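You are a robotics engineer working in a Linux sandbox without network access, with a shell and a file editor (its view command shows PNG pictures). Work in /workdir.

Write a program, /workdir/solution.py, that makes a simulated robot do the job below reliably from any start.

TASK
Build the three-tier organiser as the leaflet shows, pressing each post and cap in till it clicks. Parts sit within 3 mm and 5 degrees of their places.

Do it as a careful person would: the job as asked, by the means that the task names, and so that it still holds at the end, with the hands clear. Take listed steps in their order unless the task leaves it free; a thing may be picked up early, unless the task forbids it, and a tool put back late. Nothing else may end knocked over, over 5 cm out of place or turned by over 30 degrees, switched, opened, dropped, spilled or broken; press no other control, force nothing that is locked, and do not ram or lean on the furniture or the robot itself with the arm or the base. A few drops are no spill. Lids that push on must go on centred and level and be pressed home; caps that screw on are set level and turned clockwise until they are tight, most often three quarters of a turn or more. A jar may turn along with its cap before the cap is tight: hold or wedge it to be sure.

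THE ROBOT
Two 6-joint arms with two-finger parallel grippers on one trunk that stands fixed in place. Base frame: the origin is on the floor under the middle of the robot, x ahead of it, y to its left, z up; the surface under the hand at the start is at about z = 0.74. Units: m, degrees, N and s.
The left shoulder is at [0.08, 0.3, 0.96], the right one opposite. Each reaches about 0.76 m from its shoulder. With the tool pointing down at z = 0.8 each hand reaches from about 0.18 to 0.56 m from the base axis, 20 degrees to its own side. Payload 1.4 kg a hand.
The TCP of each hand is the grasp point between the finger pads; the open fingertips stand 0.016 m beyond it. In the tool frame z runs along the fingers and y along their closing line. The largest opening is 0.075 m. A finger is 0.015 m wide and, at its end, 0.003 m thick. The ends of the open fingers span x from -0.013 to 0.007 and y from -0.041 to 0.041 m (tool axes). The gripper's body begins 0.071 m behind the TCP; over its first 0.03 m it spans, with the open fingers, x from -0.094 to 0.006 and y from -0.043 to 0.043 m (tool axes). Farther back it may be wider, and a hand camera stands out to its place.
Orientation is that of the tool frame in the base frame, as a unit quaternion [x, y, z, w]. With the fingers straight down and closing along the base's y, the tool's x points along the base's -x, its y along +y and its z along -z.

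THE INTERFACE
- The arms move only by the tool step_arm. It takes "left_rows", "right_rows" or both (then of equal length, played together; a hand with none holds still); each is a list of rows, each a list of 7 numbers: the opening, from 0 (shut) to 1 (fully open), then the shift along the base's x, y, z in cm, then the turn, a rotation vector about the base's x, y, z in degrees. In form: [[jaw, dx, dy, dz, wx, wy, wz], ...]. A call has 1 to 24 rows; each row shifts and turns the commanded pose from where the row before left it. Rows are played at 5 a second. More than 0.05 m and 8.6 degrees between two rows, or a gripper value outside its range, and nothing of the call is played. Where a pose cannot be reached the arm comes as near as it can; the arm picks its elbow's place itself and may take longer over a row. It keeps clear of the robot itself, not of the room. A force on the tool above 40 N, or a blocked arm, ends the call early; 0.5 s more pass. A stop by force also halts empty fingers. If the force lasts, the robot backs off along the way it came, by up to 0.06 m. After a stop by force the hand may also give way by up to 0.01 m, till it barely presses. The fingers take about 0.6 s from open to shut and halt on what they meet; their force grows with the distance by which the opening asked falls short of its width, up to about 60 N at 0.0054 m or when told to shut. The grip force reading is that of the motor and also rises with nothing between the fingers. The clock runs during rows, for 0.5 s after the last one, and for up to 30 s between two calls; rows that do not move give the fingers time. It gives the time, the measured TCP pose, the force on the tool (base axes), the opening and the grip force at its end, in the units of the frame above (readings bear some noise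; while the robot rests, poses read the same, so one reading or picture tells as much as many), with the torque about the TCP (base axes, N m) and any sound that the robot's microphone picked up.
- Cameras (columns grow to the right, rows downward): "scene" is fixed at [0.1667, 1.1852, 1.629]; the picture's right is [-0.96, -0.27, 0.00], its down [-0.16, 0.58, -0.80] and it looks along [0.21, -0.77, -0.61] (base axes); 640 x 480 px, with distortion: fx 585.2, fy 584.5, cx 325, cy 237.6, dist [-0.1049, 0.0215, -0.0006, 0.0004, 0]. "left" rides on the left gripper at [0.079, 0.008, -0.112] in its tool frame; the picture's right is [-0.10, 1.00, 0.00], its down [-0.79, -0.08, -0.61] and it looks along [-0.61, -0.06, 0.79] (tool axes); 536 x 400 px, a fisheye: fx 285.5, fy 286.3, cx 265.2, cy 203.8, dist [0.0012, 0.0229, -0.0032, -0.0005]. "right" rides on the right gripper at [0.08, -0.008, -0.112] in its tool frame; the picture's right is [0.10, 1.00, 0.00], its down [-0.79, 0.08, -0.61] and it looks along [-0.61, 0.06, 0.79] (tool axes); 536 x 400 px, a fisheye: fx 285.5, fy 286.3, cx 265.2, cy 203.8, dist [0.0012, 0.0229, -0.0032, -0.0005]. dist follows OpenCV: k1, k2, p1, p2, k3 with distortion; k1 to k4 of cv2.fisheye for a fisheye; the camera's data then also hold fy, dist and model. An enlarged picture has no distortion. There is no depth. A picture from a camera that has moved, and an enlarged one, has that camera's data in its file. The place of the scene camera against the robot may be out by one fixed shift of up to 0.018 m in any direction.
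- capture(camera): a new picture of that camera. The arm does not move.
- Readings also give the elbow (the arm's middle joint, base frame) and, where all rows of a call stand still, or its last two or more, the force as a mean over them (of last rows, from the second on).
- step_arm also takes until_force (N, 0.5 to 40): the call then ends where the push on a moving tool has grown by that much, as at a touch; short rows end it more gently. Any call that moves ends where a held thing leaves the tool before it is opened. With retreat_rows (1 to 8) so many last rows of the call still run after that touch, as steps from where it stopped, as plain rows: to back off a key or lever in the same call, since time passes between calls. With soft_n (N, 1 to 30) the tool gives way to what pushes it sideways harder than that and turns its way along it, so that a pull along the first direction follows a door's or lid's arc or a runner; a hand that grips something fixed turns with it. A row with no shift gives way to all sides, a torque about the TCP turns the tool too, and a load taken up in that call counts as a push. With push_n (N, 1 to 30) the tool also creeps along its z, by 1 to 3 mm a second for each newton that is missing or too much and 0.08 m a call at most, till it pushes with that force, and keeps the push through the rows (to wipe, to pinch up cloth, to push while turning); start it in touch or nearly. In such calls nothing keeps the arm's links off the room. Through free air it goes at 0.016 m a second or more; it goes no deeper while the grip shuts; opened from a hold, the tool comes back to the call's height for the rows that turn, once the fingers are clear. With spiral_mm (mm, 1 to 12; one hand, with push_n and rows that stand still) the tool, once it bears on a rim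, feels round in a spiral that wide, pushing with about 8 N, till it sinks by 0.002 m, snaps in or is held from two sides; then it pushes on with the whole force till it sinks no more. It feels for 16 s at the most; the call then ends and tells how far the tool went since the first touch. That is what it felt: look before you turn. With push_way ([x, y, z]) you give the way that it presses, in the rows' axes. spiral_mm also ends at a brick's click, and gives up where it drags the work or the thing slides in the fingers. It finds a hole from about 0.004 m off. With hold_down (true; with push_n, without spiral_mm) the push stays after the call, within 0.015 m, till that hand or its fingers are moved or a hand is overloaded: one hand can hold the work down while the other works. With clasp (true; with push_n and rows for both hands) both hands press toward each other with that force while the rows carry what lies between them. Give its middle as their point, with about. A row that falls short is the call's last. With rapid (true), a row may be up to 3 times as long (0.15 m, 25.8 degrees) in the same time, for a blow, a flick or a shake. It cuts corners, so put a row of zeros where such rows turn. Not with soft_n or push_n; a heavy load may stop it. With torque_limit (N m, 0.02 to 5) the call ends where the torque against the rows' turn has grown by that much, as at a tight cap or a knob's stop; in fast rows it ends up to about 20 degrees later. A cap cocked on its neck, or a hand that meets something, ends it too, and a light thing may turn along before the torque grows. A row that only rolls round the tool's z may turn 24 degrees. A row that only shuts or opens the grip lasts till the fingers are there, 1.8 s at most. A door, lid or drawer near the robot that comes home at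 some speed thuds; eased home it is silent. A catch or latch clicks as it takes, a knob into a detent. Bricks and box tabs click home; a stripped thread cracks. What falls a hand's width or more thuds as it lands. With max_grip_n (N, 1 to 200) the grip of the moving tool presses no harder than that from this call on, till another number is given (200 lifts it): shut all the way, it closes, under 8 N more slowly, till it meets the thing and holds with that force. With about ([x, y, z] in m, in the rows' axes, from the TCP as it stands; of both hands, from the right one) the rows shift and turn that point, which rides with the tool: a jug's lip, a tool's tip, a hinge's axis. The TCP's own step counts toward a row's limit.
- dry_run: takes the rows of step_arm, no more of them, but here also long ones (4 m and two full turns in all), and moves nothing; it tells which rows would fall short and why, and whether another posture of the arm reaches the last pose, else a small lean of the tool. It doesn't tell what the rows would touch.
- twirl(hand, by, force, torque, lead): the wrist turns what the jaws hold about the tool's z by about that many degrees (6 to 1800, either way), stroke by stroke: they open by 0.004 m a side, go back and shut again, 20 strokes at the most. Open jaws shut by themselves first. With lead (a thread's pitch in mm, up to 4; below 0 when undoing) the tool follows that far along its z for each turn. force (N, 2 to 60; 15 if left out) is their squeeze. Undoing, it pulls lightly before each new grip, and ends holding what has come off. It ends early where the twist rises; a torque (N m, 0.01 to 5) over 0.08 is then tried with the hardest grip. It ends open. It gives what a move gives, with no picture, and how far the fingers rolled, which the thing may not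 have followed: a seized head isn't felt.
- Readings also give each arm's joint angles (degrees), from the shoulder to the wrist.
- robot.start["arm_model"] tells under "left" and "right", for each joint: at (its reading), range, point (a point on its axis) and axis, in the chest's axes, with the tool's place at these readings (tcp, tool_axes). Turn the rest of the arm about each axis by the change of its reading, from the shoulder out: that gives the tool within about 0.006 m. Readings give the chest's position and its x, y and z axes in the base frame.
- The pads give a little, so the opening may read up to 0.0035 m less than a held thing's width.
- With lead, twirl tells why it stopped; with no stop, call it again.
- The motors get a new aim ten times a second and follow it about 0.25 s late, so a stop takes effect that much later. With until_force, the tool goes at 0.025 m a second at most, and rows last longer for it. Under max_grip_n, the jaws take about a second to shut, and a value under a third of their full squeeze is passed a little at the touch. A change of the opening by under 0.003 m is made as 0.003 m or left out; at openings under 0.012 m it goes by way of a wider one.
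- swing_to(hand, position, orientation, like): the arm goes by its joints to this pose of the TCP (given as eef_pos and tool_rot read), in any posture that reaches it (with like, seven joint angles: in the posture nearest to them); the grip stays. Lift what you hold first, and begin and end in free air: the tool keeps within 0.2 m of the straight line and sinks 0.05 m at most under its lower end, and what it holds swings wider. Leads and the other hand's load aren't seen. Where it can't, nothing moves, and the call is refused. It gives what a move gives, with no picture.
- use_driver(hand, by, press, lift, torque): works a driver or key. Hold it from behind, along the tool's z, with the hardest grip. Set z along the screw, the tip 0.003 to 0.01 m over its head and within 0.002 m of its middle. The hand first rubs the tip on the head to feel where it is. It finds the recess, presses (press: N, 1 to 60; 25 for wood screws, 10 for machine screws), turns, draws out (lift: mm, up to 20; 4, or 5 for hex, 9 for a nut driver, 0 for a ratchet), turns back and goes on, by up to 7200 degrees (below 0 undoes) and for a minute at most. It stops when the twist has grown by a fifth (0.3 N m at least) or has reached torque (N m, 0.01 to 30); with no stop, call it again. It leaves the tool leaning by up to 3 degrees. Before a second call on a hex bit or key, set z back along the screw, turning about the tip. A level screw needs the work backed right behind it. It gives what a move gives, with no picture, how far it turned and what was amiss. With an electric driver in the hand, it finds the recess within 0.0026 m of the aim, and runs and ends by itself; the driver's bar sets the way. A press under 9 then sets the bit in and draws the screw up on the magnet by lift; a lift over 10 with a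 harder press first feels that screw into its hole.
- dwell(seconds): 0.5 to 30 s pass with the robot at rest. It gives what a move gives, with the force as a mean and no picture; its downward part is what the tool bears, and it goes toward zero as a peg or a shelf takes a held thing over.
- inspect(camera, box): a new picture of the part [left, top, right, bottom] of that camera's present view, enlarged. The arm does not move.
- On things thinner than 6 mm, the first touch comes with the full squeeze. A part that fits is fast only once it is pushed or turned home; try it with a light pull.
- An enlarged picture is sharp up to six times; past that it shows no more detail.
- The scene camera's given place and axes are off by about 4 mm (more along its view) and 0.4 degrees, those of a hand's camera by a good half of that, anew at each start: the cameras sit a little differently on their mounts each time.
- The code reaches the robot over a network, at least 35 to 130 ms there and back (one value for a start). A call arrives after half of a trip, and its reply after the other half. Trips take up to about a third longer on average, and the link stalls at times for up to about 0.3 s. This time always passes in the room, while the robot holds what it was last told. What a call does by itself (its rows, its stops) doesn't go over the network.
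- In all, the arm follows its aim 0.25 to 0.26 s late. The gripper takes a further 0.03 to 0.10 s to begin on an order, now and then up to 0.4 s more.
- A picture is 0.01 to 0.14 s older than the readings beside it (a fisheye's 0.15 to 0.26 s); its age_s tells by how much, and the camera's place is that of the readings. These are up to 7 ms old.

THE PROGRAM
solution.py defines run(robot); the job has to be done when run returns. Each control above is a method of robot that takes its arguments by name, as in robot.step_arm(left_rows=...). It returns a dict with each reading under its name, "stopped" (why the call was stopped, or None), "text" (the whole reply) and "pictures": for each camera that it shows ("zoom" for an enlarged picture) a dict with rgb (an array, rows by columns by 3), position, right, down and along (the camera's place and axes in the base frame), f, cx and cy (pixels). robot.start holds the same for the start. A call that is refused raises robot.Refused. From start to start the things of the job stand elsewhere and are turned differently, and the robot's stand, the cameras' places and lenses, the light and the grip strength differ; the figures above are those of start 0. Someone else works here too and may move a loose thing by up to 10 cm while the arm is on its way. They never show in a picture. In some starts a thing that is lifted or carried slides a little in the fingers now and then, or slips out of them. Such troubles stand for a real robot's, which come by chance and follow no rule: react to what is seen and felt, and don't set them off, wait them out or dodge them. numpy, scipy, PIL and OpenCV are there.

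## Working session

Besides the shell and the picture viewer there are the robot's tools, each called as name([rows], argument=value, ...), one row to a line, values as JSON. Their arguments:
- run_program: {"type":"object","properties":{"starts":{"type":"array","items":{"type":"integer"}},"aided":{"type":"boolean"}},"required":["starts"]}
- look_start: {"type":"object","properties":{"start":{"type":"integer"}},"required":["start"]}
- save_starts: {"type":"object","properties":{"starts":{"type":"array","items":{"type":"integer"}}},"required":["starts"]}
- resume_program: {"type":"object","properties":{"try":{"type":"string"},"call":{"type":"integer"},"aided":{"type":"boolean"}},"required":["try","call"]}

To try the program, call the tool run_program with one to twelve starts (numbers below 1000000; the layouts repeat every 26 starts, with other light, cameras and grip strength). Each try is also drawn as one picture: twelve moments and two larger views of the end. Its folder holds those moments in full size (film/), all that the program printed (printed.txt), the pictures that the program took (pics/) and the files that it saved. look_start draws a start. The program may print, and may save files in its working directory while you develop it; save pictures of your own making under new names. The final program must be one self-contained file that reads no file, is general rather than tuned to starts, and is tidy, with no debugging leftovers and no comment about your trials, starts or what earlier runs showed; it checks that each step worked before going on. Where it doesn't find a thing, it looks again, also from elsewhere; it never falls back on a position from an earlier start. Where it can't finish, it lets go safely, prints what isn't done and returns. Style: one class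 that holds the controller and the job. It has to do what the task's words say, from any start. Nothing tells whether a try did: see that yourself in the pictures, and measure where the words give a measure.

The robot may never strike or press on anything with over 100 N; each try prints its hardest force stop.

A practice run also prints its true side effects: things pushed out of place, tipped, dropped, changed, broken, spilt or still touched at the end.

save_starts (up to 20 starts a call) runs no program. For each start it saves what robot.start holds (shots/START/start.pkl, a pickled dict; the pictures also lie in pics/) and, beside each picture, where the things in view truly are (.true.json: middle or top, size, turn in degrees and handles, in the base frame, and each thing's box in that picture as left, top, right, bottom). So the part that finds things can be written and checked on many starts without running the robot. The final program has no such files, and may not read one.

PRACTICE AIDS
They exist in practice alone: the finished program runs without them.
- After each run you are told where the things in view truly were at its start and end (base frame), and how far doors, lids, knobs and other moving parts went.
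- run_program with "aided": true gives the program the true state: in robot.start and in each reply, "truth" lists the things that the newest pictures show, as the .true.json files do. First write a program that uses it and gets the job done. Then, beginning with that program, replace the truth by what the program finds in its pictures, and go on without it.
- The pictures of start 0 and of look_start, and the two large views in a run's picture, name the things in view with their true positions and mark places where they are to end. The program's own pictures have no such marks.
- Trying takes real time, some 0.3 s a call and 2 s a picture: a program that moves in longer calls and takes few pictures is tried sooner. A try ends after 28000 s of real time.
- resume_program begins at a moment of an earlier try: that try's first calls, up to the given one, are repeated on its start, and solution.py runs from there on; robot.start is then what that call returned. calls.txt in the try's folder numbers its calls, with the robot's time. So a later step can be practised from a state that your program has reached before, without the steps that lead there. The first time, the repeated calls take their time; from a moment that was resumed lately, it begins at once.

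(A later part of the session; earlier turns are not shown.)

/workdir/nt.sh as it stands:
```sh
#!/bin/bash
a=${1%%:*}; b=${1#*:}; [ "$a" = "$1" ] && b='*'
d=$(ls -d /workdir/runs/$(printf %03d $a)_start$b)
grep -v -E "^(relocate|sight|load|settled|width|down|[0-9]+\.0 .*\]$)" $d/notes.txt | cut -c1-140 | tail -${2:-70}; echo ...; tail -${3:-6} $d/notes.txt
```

```bash
cd /workdir && cat src/c_vision.py src/ee_grasps.py
```

```text
# ---------------------------------------------------------------- pictures and fitting

class View:
    """A picture with its camera; points and rays are in the camera's frame."""

    def __init__(self, picture):
        self.rgb = np.asarray(picture["rgb"])[..., :3].astype(np.float32)
        self.height, self.width = self.rgb.shape[:2]
        axes = np.column_stack([picture["right"], picture["down"], picture["along"]])
        self.pose = frame(Rotation.from_matrix(axes).as_matrix(), picture["position"])
        self.focal = np.array([picture["f"], picture.get("fy", picture["f"])], float)
        self.centre = np.array([picture["cx"], picture["cy"]], float)
        self.model = picture.get("model")
        self.dist = np.asarray(picture.get("dist", ()), float)
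        self.tone = cv2.GaussianBlur(np.log(self.rgb + 30.0), (0, 0), 0.7)
        self.usable = np.ones((self.height, self.width), np.uint8)

    def without(self, mask):
        other = copy.copy(self)
        other.usable = self.usable * (mask == 0)
        return other

    def project(self, points):
        p = np.asarray(points, float).reshape(-1, 3)
        if self.model == "fisheye":
            r = np.hypot(p[:, 0], p[:, 1]) + 1e-12
            t = np.minimum(np.arctan2(r, p[:, 2]), 1.6)
            k = self.dist
            s = t * t
            xy = p[:, :2] * (t * (1 + s * (k[0] + s * (k[1] + s * (k[2] + s * k[3])))) / r)[:, None]
        else:
            xy = p[:, :2] / np.maximum(p[:, 2:], 1e-3)
            if len(self.dist):
                k1, k2, p1, p2, k3 = self.dist
                x, y = xy.T
                s = np.minimum(x * x + y * y, 1.5)
                radial = 1 + s * (k1 + s * (k2 + s * k3))
                xy = np.column_stack([x * radial + 2 * p1 * x * y + p2 * (s + 2 * x * x),
                                      y * radial + 2 * p2 * x * y + p1 * (s + 2 * y * y)])
        return xy * self.focal + self.centre

    def rays(self, pixels):
        xy = (np.asarray(pixels, float).reshape(-1, 2) - self.centre) / self.focal
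        if self.model == "fisheye":
            bent = np.hypot(xy[:, 0], xy[:, 1]) + 1e-12
            t, k = bent.copy(), self.dist
            for _ in range(6):
                s = t * t
                t = bent / (1 + s * (k[0] + s * (k[1] + s * (k[2] + s * k[3]))))
            return np.column_stack([xy * (np.sin(t) / bent)[:, None], np.cos(t)])
        if len(self.dist):
            xy = cv2.undistortPoints(xy[:, None], np.eye(3), self.dist)[:, 0]
        return unit(np.column_stack([xy, np.ones(len(xy))]))

    def shows(self, pixels, border=2):
        """Which pixels lie in the usable part of the picture."""
        u, v = np.round(pixels).astype(int).T
        inside = (u >= border) & (v >= border) & (u < self.width - border) & (v < self.height - border)
        return inside & (self.usable[np.clip(v, 0, self.height - 1), np.clip(u, 0, self.width - 1)] > 0)

    def outline(self, shape, pose, others=()):
        """The shape's edge samples that this picture shows: points, pixels, normals, sides, weights."""
        points, tangents, outward, weights = shape.edges(inverse(pose)[:3, 3])
        points, tangents, outward = apply(pose, points), tangents @ pose[:3, :3].T, outward @ pose[:3, :3].T
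        pixels = self.project(points)
        keep = self.shows(pixels) & (points[:, 2] > 0.01)
        for other, place in others:
            into = inverse(place)
            keep[keep] = ~other.hides(into[:3, 3], apply(into, points[keep]), 0.0007)
        points, pixels = points[keep], pixels[keep]
        along = self.project(points + 1e-4 * tangents[keep]) - pixels
        normals = unit(along[:, ::-1] * [1, -1])
        sides = np.sign(((self.project(points + 1e-4 * outward[keep]) - pixels) * normals).sum(1))
        return points, pixels, normals, sides, weights[keep]

    def steps(self, pixels, normals, sides, reach, tint):
        """The strongest colour steps along each normal: offsets in pixels, and strengths."""
        pitch = max(1.0, reach / 12.0)
        count = int(math.ceil(reach / pitch)) + 2
        offsets = np.arange(-count, count + 1) * pitch
        line = pixels[:, None] + offsets[None, :, None] * normals[:, None]
        across = normals[:, None, ::-1] * [1, -1] * pitch
        profile = sum(cv2.remap(self.tone, (line + k * across).astype(np.float32), None, cv2.INTER_LINEAR,
                                borderMode=cv2.BORDER_REPLICATE) for k in (-1, 0, 1)) / 3
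        slope = profile[:, 2:] - profile[:, :-2]
        size = np.linalg.norm(slope, axis=2)
        a, b, c = size[:, :-2], size[:, 1:-1], size[:, 2:]
        strength = np.where((b >= a) & (b > c), b * b / (b * b + 0.08 ** 2), 0) * (0.5 + np.minimum(b, 0.5))
        if tint is not None:
            strength *= np.where((slope[:, 1:-1] @ tint) * sides[:, None] > 0, 0.25, 1.0)
        exact = offsets[2:-2] + pitch * np.clip(0.5 * (a - c) / np.minimum(a - 2 * b + c, -1e-9), -0.5, 0.5)
        best = np.argsort(-strength, axis=1)[:, :4]
        return np.take_along_axis(exact, best, 1), np.take_along_axis(strength, best, 1)

    def spots(self, shape, pose, reach, tint, others, count):
        """Poses, shifted across the line of sight, at which a shape's edges lie best on those of the picture."""
        points, pixels, normals, sides, weights = self.outline(shape, pose, others)
        if len(points) < 6:
            return []
        middle = points.mean(0)
        scale = self.focal[0] / np.linalg.norm(middle)
        pitch = max(1.0, 0.0007 * scale)
        steps = pitch * np.arange(-int(reach * scale / pitch) - 1, int(reach * scale / pitch) + 2)
        shifts = np.stack(np.meshgrid(steps, steps), -1).reshape(-1, 2)
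        places = np.float32(pixels + shifts[:, None])
        down, right = (cv2.remap(slope * 2 * pitch, places, None, cv2.INTER_LINEAR) for slope in
                       np.gradient(cv2.GaussianBlur(self.tone, (0, 0), 0.8 * pitch), axis=(0, 1)))
        across = right * normals[:, :1] + down * normals[:, 1:]
        along = down * normals[:, :1] - right * normals[:, 1:]
        power = (across ** 2).sum(2)
        strength = power / (power + 6 * (along ** 2).sum(2) + 0.04 ** 2)
        score = (strength * np.where((across @ tint) * sides > 0, 0.5, 1.0)) @ weights
        found, pixel = [], self.project(middle)
        for _ in range(count):
            shift = shifts[score.argmax()]
            score[np.linalg.norm(shifts - shift, axis=1) < 0.003 * scale] = -1.0
            found.append(shifted(pose, self.rays(pixel + shift)[0] * np.linalg.norm(middle) - middle))
        return found


TINTS = {"cream": np.array([0.1, 0.45, 0.45]), "green": np.array([-1.0, 1.0, 0.0]),
         "blue": np.array([-1.0, 0.0, 1.0]), "holder": np.array([1.0, 0.5, -0.7])}


def spread(shift, degrees):
    """Information matrix for standard deviations along and about a thing's own axes."""
    sigma = np.r_[np.broadcast_to(shift, 3), np.radians(np.broadcast_to(degrees, 3))]
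    return np.diag(1 / sigma ** 2)


class Fit:
    """A shape's pose in the camera's frame, found from its edges.

    score is the share of the expected edges that were found, count their summed weight, and
    information what they tell about the pose.
    """

    def __init__(self, view, shape, start, prior, reach, tint=None, others=(), expected=None):
        expected = start if expected is None else expected
        self.pose, self.score, self.count, self.information = start, 0.0, 0.0, np.zeros((6, 6))
        distance = max(np.linalg.norm(start[:3, 3]), 0.08)
        finest = max(distance / view.focal[0] * 2.5, 0.0007)
        reach = max(reach, finest)
        while True:
            pixels = max(reach * view.focal[0] / distance, 2.5)
            found = self.measure(view, shape, pixels, tint, others)
            if found is None:
                self.score = self.count = 0.0
                return
            self.solve(*found, pixels, prior, expected)
            if reach <= finest:
                return
            reach = max(reach * 0.55, finest)

    def measure(self, view, shape, reach, tint, others):
        points, pixels, normals, sides, weights = view.outline(shape, self.pose, others)
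        if len(points) < 6:
            return None
        offsets, strengths = view.steps(pixels, normals, sides, reach, tint)
        slope = np.column_stack([((view.project(points + 1e-5 * axis) - pixels) * normals).sum(1) * 1e5
                                 for axis in self.pose[:3, :3].T])
        jacobian = np.column_stack([slope, np.cross(apply(inverse(self.pose), points), slope)])
        return jacobian, offsets, strengths, weights

    def solve(self, jacobian, offsets, strengths, weights, reach, prior, expected):
        """Weighs each sample's candidate edges by their distance, ever more narrowly."""
        change, drift = np.zeros(6), change_between(expected, self.pose)
        for narrow in (0.6, 0.5, 0.4, 0.3, 0.25, 0.24):
            sigma = reach * narrow
            misses = offsets - (jacobian @ change)[:, None]
            likely = strengths * np.exp(-0.5 * (misses / sigma) ** 2)
            total = likely.sum(1)
            trust = weights * total / (total + 0.15)
            pull = (likely * offsets).sum(1) / (total + 1e-9)
            weighted = jacobian * (trust / sigma ** 2 / 4)[:, None]
            self.information = weighted.T @ jacobian
            change = np.linalg.solve(self.information + prior, weighted.T @ pull - prior @ drift)
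        self.pose = nudged(self.pose, change)
        self.count = float(trust.sum())
        self.score = self.count / float(weights.sum())


def fit_part(view, shape, expected, prior, reach, others, tries=2):
    """Fits a post or cap, beginning where it is expected and where its outline matches the picture best."""
    starts = [expected] + view.spots(shape, expected, reach, TINTS["cream"], others, tries)
    return max((Fit(view, shape, start, prior, 0.004, TINTS["cream"], others, expected) for start in starts),
               key=lambda fit: fit.score)


# ---------------------------------------------------------------- ways to take a part

class Grasp:
    """A pose of the tool in a part's frame; only a firm grasp is good enough to build with.
    The tool may stand off to one side, so that the closing fingers draw the part that far towards it."""

    def __init__(self, pose, width, opening, cost, firm=True, draw=0.0):
        self.pose, self.draw = pose @ frame(None, draw * Y), draw
        self.width, self.opening, self.cost, self.firm = width, opening, cost, firm


class Move:
    """One hand takes a part by a grasp and sets it down; pick and place are the tool's poses."""

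    def __init__(self, hand, part, grasp, pick, place, cost, building=False):
        self.hand, self.part, self.grasp, self.pick, self.place = hand, part, grasp, pick, place
        self.cost, self.building = cost, building


def leaning(lean, point, way, bite):
    """The tool over a point, leaning in the x-z plane, with its fingertips that far past the point along a way."""
    rotation = spin(Y, 180 + lean)
    tips = np.array([[0.007, 0, FINGERTIP], [-0.005, 0, FINGERTIP]]) @ rotation.T
    depth = ((tips @ way).max() - bite) / (rotation[:, 2] @ way)
    return frame(rotation, np.asarray(point) - depth * rotation[:, 2])


FIRM_PRESS = 27.0
POST_BITES = ((0.011, 0.034, 0.0), (0.007, 0.034, 0.3), (0.007, 0.027, 0.8), (0.005, 0.027, 1.5),
              (0.003, 0.027, 3.0), (0.004, 0.023, 4.0))


def post_grasps(kind):
    """With a positive lean the post's top points to the camera's side, where its collar is clear of the fingers.
    Further grasps take a post askew by its end, to fetch it from the edge of the arm's reach, or by a peg,
    to draw it away from something that it lies against."""
    below_collar = POST_LENGTH[kind] - TOP_PEG - COLLAR
    grasps = []
    for lean in (35, 42, 48, 54, 60, 68, 78, 90, 105, 120, 130, -52, -60, -68, -78, -90, -105, -120, -128):
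        across = -np.sign(lean) * X
        heights = [below_collar - 0.016 if 0 < lean < 80 else PEG + 0.022]
        heights += [PEG + 0.009, below_collar - 0.009] if abs(lean) in (90, 68, 105) else []
        for height, (bite, opening, extra) in itertools.product(heights, POST_BITES):
            cost = extra + min(((abs(lean) - 52) / 15) ** 2, 1.3) + (lean < 0) + 0.5 * (height != heights[0])
            grasps.append(Grasp(leaning(lean, height * Z, across, bite), 2 * BODY_RADIUS, opening, cost,
                                bite > 0.006 and abs(lean) < 70 and height == heights[0]))
    for lean, swing in itertools.product((38, 45, -135, -142), (0, -14, 14, -28, 28)):
        end = frame(spin(X, swing), (below_collar - 0.006 if lean > 0 else PEG + 0.007) * Z)
        grasps.append(Grasp(end @ leaning(lean, 0 * Z, -np.sign(lean) * X, 0.006), 0.022 + abs(swing) / 4000, 0.038,
                            3.0 + abs(swing) / 7, False))
    for lean, draw in itertools.product((90, 105, 120, -60, -75, -90), (-0.004, 0.004)):
        peg = (0.005 if lean > 0 else POST_LENGTH[kind] - 0.004) * Z
        grasps.append(Grasp(leaning(lean, peg, -np.sign(lean) * X, 0.004), 2 * PEG_RADIUS, 0.021, 4.0, False, draw))
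    return grasps


def cap_grasps():
    grasps = []
    middle = (CAP_PEG + 0.006) * Z
    for lean in (0, 12, 24, 34, 42, 50, 58, 90, 132, 137, 150, 180, -12, -24, -34, -44, -54, -90, -145, -150):
        steep = abs(abs(lean) - 90) > 42
        way = -Z * np.sign(90 - abs(lean)) if steep else -np.sign(lean) * X
        pose = leaning(lean, middle, way, 0.005 if abs(lean) < 48 else 0.007)
        grasps += [Grasp(pose, 2 * KNOB_RADIUS, opening, (lean / 40) ** 2 / 2 + extra, abs(lean) < 60)
                   for opening, extra in ((0.038, 0.0), (0.029, 1.5))]
    return grasps


def tray_grasps():
    """Grasps of a wall, one finger inside the tray; and of a socket from outside, to fetch a tray from afar."""
    grasps = []
    for yaw, wall, spots in ((0, WALLS[1] * Y, (0, 0.02, 0.04, 0.058)), (90, WALLS[0] * X, (0, 0.012, 0.025))):
        for spot in {*spots, *(-s for s in spots)}:
            for flip in (0, 180):
                for lean in (0, 12, 24, 34, 42, 50, -12, -24):
                    floor = FLOOR + (0.006 if abs(lean) < 30 else 0.009)
                    pose = leaning(lean, [spot, 0, WALL_HEIGHT - 0.006], -Z, WALL_HEIGHT - 0.006 - floor)
                    cost = (lean / 35) ** 2 + abs(spot) * 15 + (0.4 if yaw else 0.0)
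                    grasps.append(Grasp(frame(spin(Z, yaw + flip), wall) @ pose, WALL, 0.022, cost))
    for socket, inward in zip(SOCKETS[:2], (-135, -45)):
        for swing, lean in itertools.product((0, -12, 12), (-41, -46, -51)):
            pose = frame(spin(Z, inward + swing), socket) @ leaning(lean, 0.017 * Z, X, 0.005 if swing else 0.0065)
            grasps.append(Grasp(pose, 2 * KNOB_RADIUS, 0.036, 2.5 + abs(swing) / 15, False))
    return grasps


GRASPS = {"cap": cap_grasps(), **{kind: post_grasps(kind) for kind in POST_LENGTH},
          **dict.fromkeys(TRAYS, tray_grasps())}


def symmetries(kind):
    """The turns about its axis that leave a part as it was."""
    angles = np.radians([0, 180] if kind in TRAYS else np.arange(0, 360, 9))
    return frames(spins(Z, angles), np.zeros(3))


def outlooks(kind, tools, middle):
    """For tool poses that hold a part on its seat, those from which the camera sees the seat past the part."""
    closing = tools[:, :3, 1]
    inward = unit(((middle - tools[:, :3, 3]) * closing).sum(1)[:, None] * closing * [1, 1, 0])
    return frames(tools[:, :3, :3], tools[:, :3, 3] + 0.039 * Z + (0.07 * inward if kind in TRAYS else 0.0))


def strain(q):
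    """How awkward postures are; those at the joints' limits are ruled out."""
    room = joint_room(q)
    cost = (np.maximum(12 - room, 0) / 8) ** 2 + ((q[:, 4] - 90) / 70) ** 2 + (q[:, 5] / 200) ** 2
    return np.where(room > 1, cost + (np.maximum(60 - q[:, 2], 0) / 35) ** 2, np.inf)


def pressing_cost(hand, q):
    """How far the commands that press a part home from some postures would lead out of the arm's range."""
    pressed = q + wind_up(hand, q, -FIRM_PRESS * Z)
    poses = arm_chain(hand, pressed)[0]
    gaps = [CHEST.gap(poses[:, :3, :3] @ ball[:3] + poses[:, :3, 3]) - ball[3] for ball in BULGES]
    return np.maximum(-joint_room(pressed), 0) + (np.minimum(np.min(gaps, 0), 0) / 0.008) ** 2
```

```bash
cd /workdir && cat src/i_plan.py src/h_move.py
```

```text
    # ------------------------------------------------------------ planning

    def reaches(self, hand, kind, poses, building=False):
        """For each grasp, the tool's poses at a part in any of some poses, and what each would cost."""
        grasps = np.array([grasp.pose for grasp in GRASPS[kind]])
        turned = (np.array(poses)[:, None] @ symmetries(kind)).reshape(-1, 4, 4)
        tools = turned[None] @ grasps[:, None]
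        flat = tools.reshape(-1, 4, 4)
        cost = np.full(len(flat), np.inf)
        halves = np.repeat([grasp.opening / 2 + 0.003 for grasp in GRASPS[kind]], len(turned))
        lowest = (flat[:, 2, 3] - np.abs(flat[:, 2, 1]) * halves
                  + (flat[:, 2, [0, 2]] @ np.array(GRIPPER_OUTLINE).T).min(1))
        fit = (flat[:, 2, 2] < -0.3) & (lowest > TABLE - 0.001)
        q = self.calibration.solve(hand, flat[fit])
        above = [frame(None, (0.035 if building else HOVER) * Z) @ flat[fit]]
        above += [outlooks(kind, flat[fit], poses[0][:3, 3])] if building else []
        cost[fit] = np.max([strain(q)] + [strain(self.calibration.solve(hand, poses)) for poses in above], 0)
        if building and kind in LENGTH:
            cost[fit] += pressing_cost(hand, q)
        return tools, cost.reshape(tools.shape[:2])

    def free_reach(self, hand, part, grasp, tools, costs, limit):
        """The cheapest of some tool poses that the gripper can come down to and shut at, with its cost."""
        best, best_cost = None, limit
        for index in np.argsort(costs):
            if costs[index] >= best_cost:
                break
            path = self.calibration.solve(hand, np.array([shifted(tools[index], h * Z) for h in (0, 0.02, 0.045)]))
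            centres, radii = self.arm_balls(hand, path, grasp.opening)
            centres, radii = centres.reshape(-1, 3), np.tile(radii, 3)
            shut, sizes = self.arm_balls(hand, path[:1], 0.0)
            own = part.shape.gap(apply(grasp.pose @ inverse(tools[index]), centres)) - radii
            gap = min(self.room(centres, radii, (part,), 0.01).min(), self.room(shut[0], sizes, (part,), 0.01).min(),
                      own.min() + 0.003, self.clearance(hand, path, grasp.opening, None, self.things).min() + 0.002)
            cost = costs[index] + (max(0.007 - gap, 0) / 0.004) ** 2
            if gap > 0.001 - self.slack and cost < best_cost:
                best, best_cost = tools[index], cost
        return best, best_cost

    def plan(self, part, targets, building, limit=np.inf):
        """The best way to bring a part to one of some poses without setting it down; None if there is none."""
        best = None
        for hand in HANDS:
            picks, pick_costs = self.reaches(hand, part.kind, [part.pose])
            if np.isinf(pick_costs).all():
                continue
            places, place_costs = self.reaches(hand, part.kind, targets, building)
            own = np.array([g.cost if g.firm or not building else np.inf for g in GRASPS[part.kind]])
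            for failed_hand, failed in part.setbacks:
                own = own + [1.5 * (hand == failed_hand) * (apart(g.pose, failed.pose)[1] < 8) + 0.3
                             for g in GRASPS[part.kind]]
            bounds = own + pick_costs.min(1) + place_costs.min(1)
            for i in np.argsort(bounds):
                if bounds[i] >= limit:
                    break
                grasp, spare = GRASPS[part.kind][i], limit - own[i]
                pick, cost = self.free_reach(hand, part, grasp, picks[i], pick_costs[i], spare - place_costs[i].min())
                if pick is not None:
                    place, more = self.free_reach(hand, part, grasp, places[i], place_costs[i], spare - cost)
                    if place is not None:
                        limit = own[i] + cost + more
                        best = Move(hand, part, grasp, pick, place, limit, building)
        return best

    def on_table(self, points, margin):
        """Whether points lie within the part of the table that things were found on."""
        hull = cv2.convexHull(np.float32(self.ground))
        return all(cv2.pointPolygonTest(hull, (float(p[0]), float(p[1])), True) > margin for p in points)

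    def spacing(self, kind, pose, apart_from, horizon):
        """How far a part in some pose would be from the nearest other thing."""
        balls = part_balls(kind)
        return self.room(apply(pose, balls[:, :3]), balls[:, 3], apart_from, horizon).min()

    def neighbours(self, kind):
        """The other loose parts that lie close to a part of this kind, the nearest first."""
        gaps = {thing: min(thing.shape.gap(apply(inverse(thing.pose) @ part.pose, part_balls(kind)[:, :3])).min()
                           for part in self.all(kind))
                for thing in self.things if thing.kind in SEAT_HEIGHT and thing.kind != kind}
        return sorted((thing for thing in gaps if gaps[thing] < 0.04), key=gaps.get)

    def free_spots(self, part, count):
        """Resting poses for a part on free stretches of the table, each with a cost for crowding."""
        spots = []
        for _ in range(12 * count):
            x, y, yaw = self.random.uniform([0.24, -0.62, 0], [0.66, 0.62, 360])
            attitude = self.random.choice([part.attitude, "upright", "lying", "propped"]) if part.kind == "cap" else "lying"
            pose = resting_pose(part.kind, attitude, x, y, yaw)
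            if part.attitude == "inverted" and attitude != "inverted":
                pose = resting_pose(part.kind, "lying", x, y, yaw) @ TIPPED
            points = apply(pose, part_balls(part.kind)[:, :3])
            if not self.on_table(points[:4] if part.kind in TRAYS else points[:2], 0.004 if part.kind in TRAYS else 0.02):
                continue
            gap = self.spacing(part.kind, pose, (part,), 0.05)
            if gap > 0.018 and site_gap(self.site, points).min() > SITE_MARGIN + 0.015:
                spots.append((pose, (0.05 - gap) * 30))
                if len(spots) == count:
                    break
        return spots

    def seats(self, kind):
        """Poses, in the cream tray's frame, that still wait for a part of this kind."""
        seats = [frame(None, spot + SEAT_HEIGHT[kind] * Z) for spot in ([0 * Z] if kind in TRAYS else SOCKETS)]
        return [seat for seat in seats if all(apart(seat, part.pose)[0] > 0.005 for part in self.built)]

    def targets(self, part):
        return [self.site] if part is self.base else [self.site @ seat for seat in self.seats(part.kind)]

    @contextlib.contextmanager
    def foreseeing(self, part, pose=None, peers=False):
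        """Within this, a part has been laid down in some pose, and the organiser is built up to it."""
        things, start = self.things, part.pose
        if part is not self.base:
            tower, order = Thing("cream", self.site), list(SEAT_HEIGHT)
            tower.shape, below = self.base.shape, order[:order.index(part.kind)]
            for kind in below + [part.kind] * peers:
                for seat in self.seats(kind):
                    tower.shape = tower.shape.joined(SHAPES[kind], seat[:3, 3])
            self.things = [tower] + [t for t in things if t is not self.base and t.kind not in below]
        if pose is not None:
            part.pose = pose
            part.come_to_rest()
        try:
            yield
        finally:
            self.things, part.pose = things, start

    def plan_by_stages(self, part, limit=np.inf):
        """The first of two moves that bring a part to its place by way of the table."""
        best = None
        for pose, crowding in self.free_spots(part, 90):
            first = self.plan(part, [pose], False, limit - crowding - 1.0)
            if first:
                with self.foreseeing(part, pose):
                    second = self.plan(part, self.targets(part), part is not self.base, limit - crowding - first.cost)
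                if second:
                    best, limit = first, first.cost + second.cost + crowding
        if best:
            best.cost = limit
        return best

    def plan_rescue(self):
        """A move that fetches a part which the growing organiser would cut off."""
        for part in self.things:
            if part.kind in SEAT_HEIGHT and not part.vetted:
                part.vetted = True
                now = self.plan(part, [part.pose], False)
                with self.foreseeing(part, peers=True):
                    later = now and self.plan(part, [part.pose], False, now.cost + 4.0)
                move = now and not later and (self.plan_by_stages(part) or self.plan_aside(part))
                if move:
                    return move
        return None

    def plan_aside(self, part):
        """A move that puts a part on a free spot, best where it is easy to take again."""
        best, limit = None, np.inf
        for pose, crowding in self.free_spots(part, 60):
            awkward = crowding + 12 * min(np.linalg.norm(pose[:2, 3] - [0.42, 0.25 * side]) for side in (-1, 1))
            move = self.plan(part, [pose], False, limit - awkward)
            if move:
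                best, limit = move, move.cost + awkward
        return best

    def plan_release(self, hand):
        """A move that puts what a hand holds on a free spot, or a tray back where it stood."""
        part, grasp = self.held[hand], self.grip[hand]
        index, best, limit = GRASPS[part.kind].index(grasp), None, np.inf
        spots = self.free_spots(part, 80) + ([(self.calibration.tray(part.kind), 0.0)] if part.kind in TRAYS else [])
        for pose, crowding in spots:
            far = crowding + 4 * np.linalg.norm(pose[:2, 3] - [0.42, 0.25 * SIDE[hand]])
            tools, costs = self.reaches(hand, part.kind, [shifted(pose, 0.005 * Z)])
            place, cost = self.free_reach(hand, part, grasp, tools[index], costs[index], limit - far)
            if place is not None:
                best, limit = Move(hand, part, grasp, None, place, cost), cost + far
        return best

    def in_the_site(self, site):
        return [thing for thing in self.things if thing.kind in LENGTH and not self.in_holder(thing)
                and site_gap(site, apply(thing.pose, part_balls(thing.kind)[:, :3])).min() < SITE_MARGIN]

    def in_holder(self, post):
        return any(np.linalg.norm(apply(holder.pose, HOLDER_HOLES)[:, :2] - post.pose[:2, 3], axis=1).min() < 0.012
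                   for holder in self.things if holder.kind == "holder") and post.attitude == "upright"

    def choose_site(self):
        """Where to build: both arms must reach all four sockets, and little should be in the way."""
        fixed = [thing for thing in self.things if thing is self.base or thing.kind in LENGTH]
        sites = [self.base.pose] + [tray_on_table("cream", x, y, yaw) for x in np.arange(0.33, 0.55, 0.012)
                                    for y in np.arange(-0.12, 0.121, 0.015) for yaw in range(0, 180, 15)]
        rated = []
        for site in sites:
            sockets = apply(site, SOCKETS)
            far = np.array([np.linalg.norm((sockets - arm_base(hand))[:, :2], axis=1).max() for hand in HANDS])
            rated.append((((np.maximum(far - 0.5, 0) / 0.035) ** 2).sum() + (site is not self.base.pose) * 1.0, site))
        best, limit = self.base.pose, np.inf
        for cost, site in sorted(rated, key=lambda pair: pair[0]):
            if cost >= limit:
                break
            if site is not self.base.pose:
                if not self.on_table(apply(site, SOCKETS), 0.0):
                    continue
                gap = self.spacing("cream", site, fixed, 0.04)
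                cost += ((0.04 - gap) / 0.02) ** 2 if gap > 0.012 else np.inf
            cost += 1.2 * len(self.in_the_site(site))
            if cost < limit:
                best, limit = site, cost
        return best

    # ------------------------------------------------------------ keeping clear

    def arm_balls(self, hand, path, opening, load=None):
        """Centres (n, m, 3) and radii of balls that fill the forearm, the gripper and its load."""
        balls = gripper_balls(hand, round(opening, 3)).copy()
        balls[:, 3] += 0.035 * np.linalg.norm(balls[:, :3] - FINGERTIP * Z, axis=1)
        if load:
            part = part_balls(load.kind)
            balls = np.vstack([balls, np.column_stack([apply(load.pose, part[:, :3]), part[:, 3]])])
        tools = self.calibration.tools(hand, path)
        centres = balls[:, :3] @ tools[:, :3, :3].transpose(0, 2, 1) + tools[:, None, :3, 3]
        elbow, wrist, hub, outward = self.calibration.links(hand, path)
        arm = [(elbow + share * (wrist - elbow), 0.05) for share in (0.4, 0.6, 0.8, 1.0)]
        arm += [(hub + 0.052 * outward, 0.042), (hub + 0.075 * outward, 0.042),
                ((hub + wrist) / 2 + 0.04 * outward, 0.045)]
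        return (np.concatenate([centres, np.stack([centre for centre, _ in arm], 1)], 1),
                np.r_[balls[:, 3], [radius for _, radius in arm]])

    def room(self, centres, radii, apart_from=(), horizon=0.04):
        """How far each ball is from the nearest thing on the table, up to a horizon."""
        gaps = np.where(centres[:, 2] < TABLE + 0.3, self.clutter[Chart.cells(centres)], 1.0) - radii
        for thing in self.things:
            if thing not in apart_from:
                local = apply(inverse(thing.pose), centres)
                low, high = thing.shape.bounds()
                near = np.maximum(low - local, local - high).max(1) < radii + horizon
                gaps[near] = np.minimum(gaps[near], thing.shape.gap(local[near]) - radii[near])
        return np.minimum(gaps, horizon)

    def clearance(self, hand, path, opening, load=None, apart_from=(), other_arm=False):
        """The least distance between the arm and the room for each joint vector."""
        centres, radii = self.arm_balls(hand, np.reshape(path, (-1, 6)), opening, load)
        count, radii = len(centres), np.tile(radii, len(centres))
        centres = centres.reshape(-1, 3)
        gaps = np.minimum(self.room(centres, radii, apart_from), centres[:, 2] - radii - TABLE)
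        near = centres[:, 0] < 0.28
        gaps[near] = np.minimum(gaps[near], CHEST.gap(centres[near]) - radii[near])
        if other_arm:
            other = OTHER[hand]
            theirs, sizes = self.arm_balls(other, self.joints(other)[None], self.opening[other], self.held[other])
            gaps = np.minimum(gaps, cKDTree(theirs[0]).query(centres, distance_upper_bound=0.2)[0] - radii - 0.055)
        return gaps.reshape(count, -1).min(1)

    def rise(self, hand, q, height):
        """Joint vectors that lift the tool straight up from a posture, as far as the arm can."""
        tool = self.calibration.tools(hand, q[None])[0]
        path = self.calibration.solve(hand, np.array([shifted(tool, i * height / 5 * Z) for i in range(1, 6)]))
        return np.vstack([q, path[np.cumprod(joint_room(path) > min(joint_room(q), 0) - 2) * height > 0]])

    def lift(self, hand, height):
        self.follow(hand, self.rise(hand, self.joints(hand), height), rest=1)

    def route(self, hand, goal):
        """Joint vectors from where the arm is to a goal, arching over what is in the way."""
        start = self.joints(hand)
        ends = self.clearance(hand, [start, goal], self.opening[hand], self.held[hand], other_arm=True)
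        ways = [(height, np.array([0, -back, fold, 0, 0, 0.0])) for height in (0.0, 0.04, 0.08) for back, fold in ARCHES]
        ways += zip(self.random.uniform(0, 0.1, 60), self.random.normal([0, -15, 0, 0, 0, 0], [18, 12, 14, 18, 18, 10], (60, 6)))
        best, best_spare = None, -1.0
        for height, detour in ways:
            up, down = (self.rise(hand, q, height * (gap < 0.035)) for q, gap in zip((start, goal), ends))
            share = 0.5 - 0.5 * np.cos(np.linspace(0, math.pi, 120))[:, None]
            arch = up[-1] + share * (down[-1] - up[-1]) + np.sin(math.pi * share) ** 0.7 * detour
            path = np.clip(np.vstack([up, arch, down[::-1]]), np.min([LOW, start, goal], 0), np.max([HIGH, start, goal], 0))
            way = np.r_[0, np.cumsum(np.abs(np.diff(path, axis=0)) @ JOINT_LEVERS)]
            marks = np.linspace(0, way[-1], int(way[-1] / 0.02) + 3)
            path = np.column_stack([np.interp(marks, way, column) for column in path.T])
            growth = 0.1 * np.maximum(marks - height, 0)
            need = np.minimum(0.025, np.minimum(ends[0] + growth, ends[1] + growth[::-1]) - 0.003)
            gaps = self.clearance(hand, path, self.opening[hand], self.held[hand], other_arm=True)
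            spare = np.where(gaps > np.minimum(need, 0.008), gaps - need, -1.0).min()
            if spare > best_spare:
                keep = (np.arange(len(path)) % (2 if self.held[hand] else 3) == 1) | (gaps < 0.025)
                keep[0], keep[-2:] = False, True
                best, best_spare = path[keep], spare
            if spare >= 0:
                break
        if best is None:
            raise Trouble(f"the {hand} arm has no free way")
        return best

    def travel(self, hand, goal):
        if np.abs(goal - self.joints(hand)).max() > 1.0:
            self.follow(hand, self.route(hand, goal), rest=1)

    def approach(self, hand, pose):
        goal = self.calibration.solve(hand, pose[None])[0]
        if joint_room(goal) < -6:
            raise Trouble(f"the {hand} arm cannot reach there")
        self.travel(hand, goal)

    def park(self, hand):
        self.travel(hand, PARKED)
```

```bash
cd /workdir && cat src/f_control.py; cat t28.py; ./nt.sh 28:32 | tail -150 | cut -c1-170 | head -120
```

```text
# ---------------------------------------------------------------- the controller and the job

TIER = {kind: TRAY_HEIGHT + length - PEG - TOP_PEG for kind, length in POST_LENGTH.items()}
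SEAT_HEIGHT = {"long": TRAY_HEIGHT - PEG, "green": TIER["long"], "short": TIER["long"] + TRAY_HEIGHT - PEG,
               "blue": TIER["long"] + TIER["short"], "cap": TIER["long"] + TIER["short"] + TRAY_HEIGHT - CAP_PEG}
RESOLUTION = np.array([0.03, 0.04, 0.04, 0.08, 0.08, 0.15])
PRESSES = (9.0, 13.0, 17.0, 21.0, 25.0, 29.0, 33.0)
HOVER, SITE_MARGIN, TRAY_RANGE = 0.05, 0.055, 0.63
PARKED = np.array([-45.0, 0.0, 100.0, 78.0, 90.0, -60.0])
OUTLOOKS = np.array([[0, 0, 100, 55, 90, 0], [10, 35, 50, 65, 90, -75], [25, 30, 55, 65, 90, 60],
                     [45, 10, 90, 60, 90, 10], [50, 10, 90, 80, 80, 70], [0, -5, 108, 74, 90, 20],
                     [-25, 25, 70, 60, 90, 40], [-30, 5, 100, 65, 90, -20], PARKED], float)
ARCHES = ((0, 0), (5, 0), (10, 0), (16, 0), (16, 10), (24, 0), (28, 18), (35, 5), (0, -14), (10, -20))
SPOTS = np.array([(x, y, TABLE) for x in np.arange(0.2, 0.84, 0.03) for y in np.arange(-0.72, 0.721, 0.03)])
SLIDES = [(0 * X, 0)] + [(0.006 * way, 0) for way in (X, -X, Z, -Z)] + [(0 * X, degrees) for degrees in (-12, 12)]
AIMS = (0 * X, 0 * X, 0.002 * X, -0.002 * X, 0.002 * Y, -0.002 * Y)
TIPPED = frame(None, CAP_LENGTH * Z) @ frame(spin(Y, 12), -0.0005 * X) @ frame(None, -CAP_LENGTH * Z)
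PATIENCE = 14


class Friction:
    """The leads (degrees) at which an arm's joints begin to move: a middle that drifts with the posture,
    and half a band to either side. A small Kalman filter for each joint keeps track of both."""

    NOISE = np.array([0.09, 0.22, 0.28, 0.25, 0.16, 0.16])

    def __init__(self):
        self.state = np.column_stack([np.zeros(6), DEAD_BAND])
        self.covariance = np.array([np.diag([0.4 ** 2, (0.25 * band) ** 2]) for band in DEAD_BAND])

    def lead(self, way):
        return self.state[:, 0] + way * self.state[:, 1]

    def learn(self, way, moved, lag):
        travel = min(np.abs(moved) @ JOINT_LEVERS, 0.2)
        self.covariance += self.NOISE[:, None, None] ** 2 * np.diag([0.04 + 5 * travel, 0.005 + 0.3 * travel])
        way = np.where((way == 0) & (np.abs(moved) > 0.12), np.sign(moved), way)
        slid = moved * way > 0.05
        surprise = lag + way * ~slid * self.NOISE / 2 - self.lead(way)
        for j in np.nonzero(slid | (surprise * way > 0))[0]:
            slope = np.array([1.0, way[j]])
            shared = self.covariance[j] @ slope
            gain = shared / (slope @ shared + self.NOISE[j] ** 2)
            self.state[j] += gain * surprise[j]
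            self.covariance[j] -= np.outer(gain, shared)
        self.state[:, 1] = np.clip(self.state[:, 1], 0.4 * DEAD_BAND, 2 * DEAD_BAND)


class Trouble(Exception):
    """A step did not work."""


class Organiser:
    """Drives both arms and builds the organiser."""

    def __init__(self, robot):
        self.robot = robot
        self.reading = dict(robot.start)
        self.command = {hand: self.read_pose(hand) for hand in HANDS}
        self.opening = {hand: self.reading[hand + "_opening"] for hand in HANDS}
        self.friction = {hand: Friction() for hand in HANDS}
        self.play = {hand: np.zeros(6) for hand in HANDS}
        self.lens = {hand: View(self.picture(hand)) for hand in HANDS}
        self.calibration = Calibration({hand: inverse(self.command[hand]) @ self.lens[hand].pose for hand in HANDS})
        self.sightings = {hand: 0 for hand in HANDS}
        self.things, self.held = [], {hand: None for hand in HANDS}
        self.base, self.crown, self.site, self.built = None, SHAPES["cream"], None, []
        self.white, self.bare = np.zeros(Chart.SIZE), np.zeros(Chart.SIZE)
        self.clutter = np.ones(Chart.SIZE)
        self.ground, self.last_seen = [], []
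        self.grip = {hand: None for hand in HANDS}
        self.clicks, self.slack = 0, 0.0
        self.random = np.random.default_rng(0)

    # ------------------------------------------------------------ readings

    def read_pose(self, hand):
        return frame(Rotation.from_quat(self.reading[hand + "_tool_rot"]).as_matrix(),
                     self.reading[hand + "_eef_pos"])

    def read_joints(self, hand):
        """The motors' angles, refined by the more finely given tool position."""
        q = np.delete(self.reading[hand + "_joint angles"], 2)
        place, slope = arm_slope(hand, q)
        return q + slope[:3].T @ np.linalg.solve(slope[:3] @ slope[:3].T + 0.005 ** 2 * np.eye(3),
                                                 self.reading[hand + "_eef_pos"] - place)

    def joints(self, hand):
        """The links' angles, which trail the motors' by the gears' play."""
        return self.read_joints(hand) - self.play[hand]

    def lag(self, hand):
        """How far each joint's command is ahead of its motor."""
        return arm_solve(hand, self.command[hand])[0] - self.read_joints(hand)

    def tool(self, hand):
        return self.calibration.tools(hand, self.joints(hand))[0]

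    def camera(self, hand):
        return self.calibration.camera(hand, self.joints(hand))

    # ------------------------------------------------------------ motion

    def call(self, control, **arguments):
        try:
            return getattr(self.robot, control)(**arguments)
        except self.robot.Refused as refusal:
            raise Trouble(f"{control} was refused: {refusal}") from refusal

    def move(self, hand, control, /, **arguments):
        before = self.read_joints(hand)
        self.reading.update(self.call(control, **arguments))
        self.clicks += self.reading["text"].count("snap") + self.reading["text"].count("click")
        self.play[hand] = np.clip(self.play[hand] + self.read_joints(hand) - before, -PLAY, PLAY)
        remark(self)

    def relax(self, hand):
        """Commands the pose that the arm has, so that the command is known again."""
        self.command[hand] = self.read_pose(hand)
        with contextlib.suppress(Trouble):
            self.move(hand, "swing_to", hand=hand, position=self.reading[hand + "_eef_pos"],
                      orientation=self.reading[hand + "_tool_rot"], like=self.reading[hand + "_joint angles"])

    def send(self, hand, rows):
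        """Plays rows; where the arm cannot follow them, it is left at rest."""
        for first in range(0, len(rows), 24):
            self.move(hand, "step_arm", **{hand + "_rows": rows[first:first + 24]})
            hindrance = self.reading["stopped"] or "out of reach" in self.reading["text"] and "out of reach"
            if hindrance:
                self.move(hand, "step_arm", **{hand + "_rows": [[rows[0][0], 0, 0, 0, 0, 0, 0]] * 2})
                self.relax(hand)
                if np.any(np.array(rows)[:, 1:]):
                    raise Trouble(f"the {hand} arm was held up ({hindrance})")

    def drive(self, hand, path, rest=0):
        """Commands a list of joint vectors, one row each."""
        jaw = float(np.clip(self.opening[hand] / FULL_OPENING, 0, 1))
        rows, here = [], self.command[hand]
        for pose in arm_chain(hand, np.clip(path, LOW - [0, 0, 10, 0, 0, 0], HIGH))[0]:
            distance, angle = apart(here, pose)
            count = int(max(distance / 0.048, angle / 8.4)) + 1
            step = np.r_[(pose[:3, 3] - here[:3, 3]) * 100, np.degrees(turn_of(pose[:3, :3] @ here[:3, :3].T))]
            rows += [[jaw, *(step / count).tolist()]] * count
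            here = pose
        self.command[hand] = here
        self.send(hand, rows + [[jaw, 0, 0, 0, 0, 0, 0]] * rest)

    def follow(self, hand, path, touching=False, rest=0):
        """Takes the links through joint vectors, with each command leading by the joint's friction."""
        friction, motors = self.friction[hand], self.read_joints(hand)
        here, way, commands = self.joints(hand), np.zeros(6), []
        for q in np.reshape(path, (-1, 6)):
            moving = np.abs(q - here) > RESOLUTION
            here, way = np.where(moving, q, here), np.where(moving, np.sign(q - here), way)
            commands.append(here + friction.lead(way) + np.where(way == 0, self.play[hand], way * PLAY))
        self.drive(hand, commands, rest)
        if not touching:
            friction.learn(way, self.read_joints(hand) - motors, self.lag(hand))

    def line(self, hand, goal, step):
        """Joint vectors that take the tool straight to a goal."""
        start = self.tool(hand)
        distance, angle = apart(start, goal)
        count = int(max(distance / step, angle / 4.0)) + 1
        path = self.calibration.solve(hand, np.array([blend(start, goal, (i + 1) / count) for i in range(count)]))
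        if joint_room(path).min() < -6:
            raise Trouble(f"the {hand} arm cannot follow that line")
        return path

    def glide(self, hand, goal, step=0.008, touching=False):
        self.follow(hand, self.line(hand, goal, step), touching, rest=1)

    def nudge(self, hand, goal, point, touching=False):
        """A small step that brings a point riding with the tool to its goal. Each joint that moves adds
        some error, so joints stay still where the others can do their work."""
        q = self.joints(hand)
        _, slope = arm_slope(hand, q, point)
        weighted = slope / np.array([0.0006, 0.0006, 0.0016, 0.012, 0.012, 0.02])[:, None]
        wanted = weighted @ (self.line(hand, goal, 1.0)[-1] - q)
        scatter = (weighted ** 2).sum(0) * (0.6 * Friction.NOISE) ** 2
        options = []
        for moving in itertools.product((False, True), repeat=6):
            columns = weighted * moving
            step = np.linalg.solve(columns.T @ columns + 0.05 * np.eye(6), columns.T @ wanted)
            options.append((((columns @ step - wanted) ** 2).sum() + scatter @ moving + 1e3 * (not any(moving)), step))
        self.follow(hand, q + min(options, key=lambda option: option[0])[1], touching, rest=1)

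    def creep(self, hand, goal, step, point=(0.0, 0.0, 0.0)):
        """Moves the tool up or down to a goal, correcting it after every step."""
        height = (apply(self.tool(hand), point) - apply(goal, point))[2]
        for left in np.linspace(height, 0, int(abs(height) / step) + 2)[1:]:
            self.nudge(hand, shifted(goal, left * Z), point)

    def settle(self, hand, goal, point=(0.0, 0.0, 0.0), across=0.001, along=0.002, tries=7):
        """Corrects the tool until a point that rides with it is at its goal; returns how far it is off."""
        for attempt in range(tries + 1):
            tool = self.tool(hand)
            miss = apply(tool, point) - apply(goal, point)
            near = np.linalg.norm(miss[:2]) < across * (1 + 0.1 * attempt) and abs(miss[2]) < along
            if attempt == tries or near and apart(tool, goal)[1] < 1.5:
                return miss
            if np.linalg.norm(miss) > 0.01:
                self.glide(hand, goal)
            else:
                self.nudge(hand, goal, point)

    def lean_on(self, hand, anchor, force, point):
        """Makes a point of the tool, which rests on something at some joint angles, press with a force."""
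        start, goal = arm_solve(hand, self.command[hand])[0], anchor + wind_up(hand, anchor, force, point)[0]
        count = int(np.abs(goal - start) @ JOINT_LEVERS / 0.015) + 1
        self.drive(hand, np.linspace(start, goal, count + 1)[1:], rest=1)

    def ease(self, hand, point):
        """Takes the push off the tool."""
        for force in (2.0, 0.0):
            self.lean_on(hand, self.read_joints(hand), -force * Z, point)

    def set_opening(self, hand, opening):
        self.opening[hand] = opening
        self.send(hand, [[opening / FULL_OPENING, 0, 0, 0, 0, 0, 0]] * 3)
        return self.reading[hand + "_opening"]
# replay from checkpoint(s) and draw every tray/part fit:  t28.py RUN:START CK [kinds] [max]
from dev import *
import dev
ims=[]
r,n=sys.argv[1],int(sys.argv[2]); which=sys.argv[3] if len(sys.argv)>3 else 'tray'; most=int(sys.argv[4]) if len(sys.argv)>4 else 4
o=replay(r,n); dev.note=lambda *a: print(o.robot.n,*a)
ft,fp=dev.fit_tray,dev.fit_part
def keep(view,shape,f,others):
    im=draw(view,[(shape,f.pose,(255,0,0),others)],1); cv2.putText(im,f'{o.robot.n} {f.score:.2f} {f.count:.0f}',(5,30),0,0.8,(255,255,0),2); ims.append(im)
    if len(ims)>=most: raise Ended()
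def fit_tray(view,kind,start,prior,reach,others=(),shape=None):
    f=ft(view,kind,start,prior,reach,others,shape); keep(view,shape or SHAPES[kind],f,others); return f
def fit_part(view,shape,expected,prior,reach,others,tries=2):
    f=fp(view,shape,expected,prior,reach,others,tries); keep(view,shape,f,others); return f
if 'tray' in which: dev.fit_tray=fit_tray
if 'part' in which: dev.fit_part=fit_part
try: o.build()
except Ended as e: pass
mont(ims[-int(sys.argv[5]):] if len(sys.argv)>5 else ims,'pics/a.png',min(len(ims),3),(536,440))
TROUBLE the organiser is not where it was
[ck 560 t=875] short
search ['cream', 'cap'] left [ 11.19  23.68  71.06  75.26 106.49 -98.47]
search ['cream'] left [19.07  7.87 93.91 81.61 60.77 76.34]
move BUILD short right cost 1.5 beta 48 pick [  3.  56.  80.  11.  77. -14.] place [ 21.  51.  63.  60.  41. 108.]
gone cap [0.49 0.41 0.75]
TROUBLE the organiser is not where it was
[ck 608 t=954] short
search ['cream', 'cap'] left [-39.54  14.72  87.48  82.01  66.17  67.84]
search ['cream'] left [ 60.35  20.28  69.66  80.47 114.66 -11.4 ]
move BUILD short right cost 1.9 beta 48 pick [ -2.  67.  54.  60.  47. -95.] place [ 20.  51.  63.  60.  41. 107.]
gone cap [0.49 0.42 0.75]
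TROUBLE the organiser is not where it was
[ck 656 t=1037] short
search ['cream', 'cap'] left [ 13.93  -1.98 112.25  79.92 120.21 -80.42]
search ['cream'] left [53.75 35.74 54.1  64.17 80.09 72.89]
move BUILD short right cost 1.8 beta 48 pick [ 5. 60. 73. 14. 82. -7.] place [ 20.  51.  63.  60.  41. 107.]
gone cap [0.49 0.41 0.75]
TROUBLE the organiser is not where it was
[ck 704 t=1114] short
search ['cream', 'cap'] left [ -3.28  13.38  85.8   81.12  99.51 -72.06]
search ['cream'] right [26.64 29.29 71.39 53.55 69.18 94.22]
move BUILD short right cost 1.6 beta 48 pick [ -3.  58.  77.  17.  67. -27.] place [ 21.  51.  63.  60.  41. 107.]
gone cap [0.49 0.42 0.75]
TROUBLE the organiser is not where it was
[ck 754 t=1190] short
search ['cream', 'cap'] left [ 14.04   8.93  96.08  83.51 123.55 -90.23]
search ['cream'] right [ 57.51   5.18 113.51  48.37 122.17 -24.46]
move BUILD short right cost 1.9 beta 48 pick [ 11.  56.  80.  14. 107.  23.] place [ 20.  51.  63.  60.  41. 107.]
TROUBLE the organiser is not where it was
[ck 802 t=1275] short
search ['cream'] left [ 38.12  24.29  63.63  82.45  83.78 -90.94]
move BUILD short right cost 1.8 beta 48 pick [ 9. 52. 89.  6. 94.  7.] place [ 20.  52.  62.  61.  41. 108.]
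TROUBLE the organiser is not where it was
[ck 844 t=1344] short
search ['cream'] right [ 43.41  -1.31 110.12  44.95  95.25 -97.99]
move shift short right cost 3.4 beta 60 pick [13. 58. 70. 31. 98. 19.] place [ 6. 53. 81. 25. 87. -2.]
[ck 892 t=1427] short
move BUILD short right cost 1.4 beta 48 pick [ 6. 47. 99.  0. 87. -2.] place [ 20.  52.  61.  61.  41. 107.]
gone cap [0.49 0.42 0.75]
TROUBLE the organiser is not where it was
[ck 915 t=1449] short
search ['cream', 'cap'] left [20.79 20.45 83.07 72.02 78.32 35.88]
move BUILD short right cost 1.4 beta 48 pick [ -2.  57.  78.  13.  75. -16.] place [ 21.  51.  63.  60.  41. 107.]
gone cap [0.49 0.42 0.75]
TROUBLE the organiser is not where it was
[ck 959 t=1516] short
search ['cream', 'cap'] left [ 17.8   43.17  52.96  77.36 120.72 -74.08]
search ['cream'] right [  8.27   6.81 121.93  67.56  61.42  90.5 ]
move BUILD short right cost 1.8 beta 48 pick [ 2. 53. 87.  6. 84. -5.] place [ 20.  50.  64.  59.  41. 107.]
gone cap [0.49 0.42 0.75]
TROUBLE the organiser is not where it was
[ck 1010 t=1599] short
search ['cream', 'cap'] left [ 53.13  29.17  64.46  62.3  102.56 -80.54]
search ['cap'] left [-11.58   1.61  96.17  60.35  91.87 -95.65]
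move BUILD short right cost 1.3 beta 48 pick [  9.  62.  69.  18.  74. -18.] place [ 20.  51.  63.  60.  41. 107.]
gone cap [0.49 0.41 0.75]
TROUBLE the organiser is not where it was
[ck 1061 t=1679] short
search ['cream', 'cap'] left [ 44.2   -7.56 120.84  82.4  124.81 -81.92]
move shift short right cost 3.4 beta 54 pick [ 13.  50.  90.  18. 107.  30.] place [ 4. 62. 65. 26. 95. 10.]
[ck 1106 t=1764] short
move BUILD short right cost 1.2 beta 48 pick [ 5. 58. 77. 12. 96.  9.] place [ 21.  51.  64.  59.  41. 108.]
gone cap [0.49 0.42 0.75]
TROUBLE the organiser is not where it was
[ck 1128 t=1785] short
search ['cream', 'cap'] left [17.26 36.4  78.92 84.24 75.51 28.71]
move BUILD short right cost 2.6 beta 48 pick [ 13.  45. 103.   1. 103.  19.] place [ 21.  51.  63.  60.  41. 108.]
gone cap [0.49 0.42 0.75]
TROUBLE the organiser is not where it was
...
load short 0.57 56 [ 0.06 -0.01 -0.07] [ 0.02 -0.01  0.02]
sight cream 0.27 105 [ -2.5  -15.91  -3.59]
gone cap [0.49 0.42 0.75]
TROUBLE the organiser is not where it was
load short 0.69 68 [-0.06  0.01  0.13] [-0.01 -0.05 -0.01]
relocate short lying 0.74 0 0.74 115 [ 8.39 -4.9  -0.27]
```

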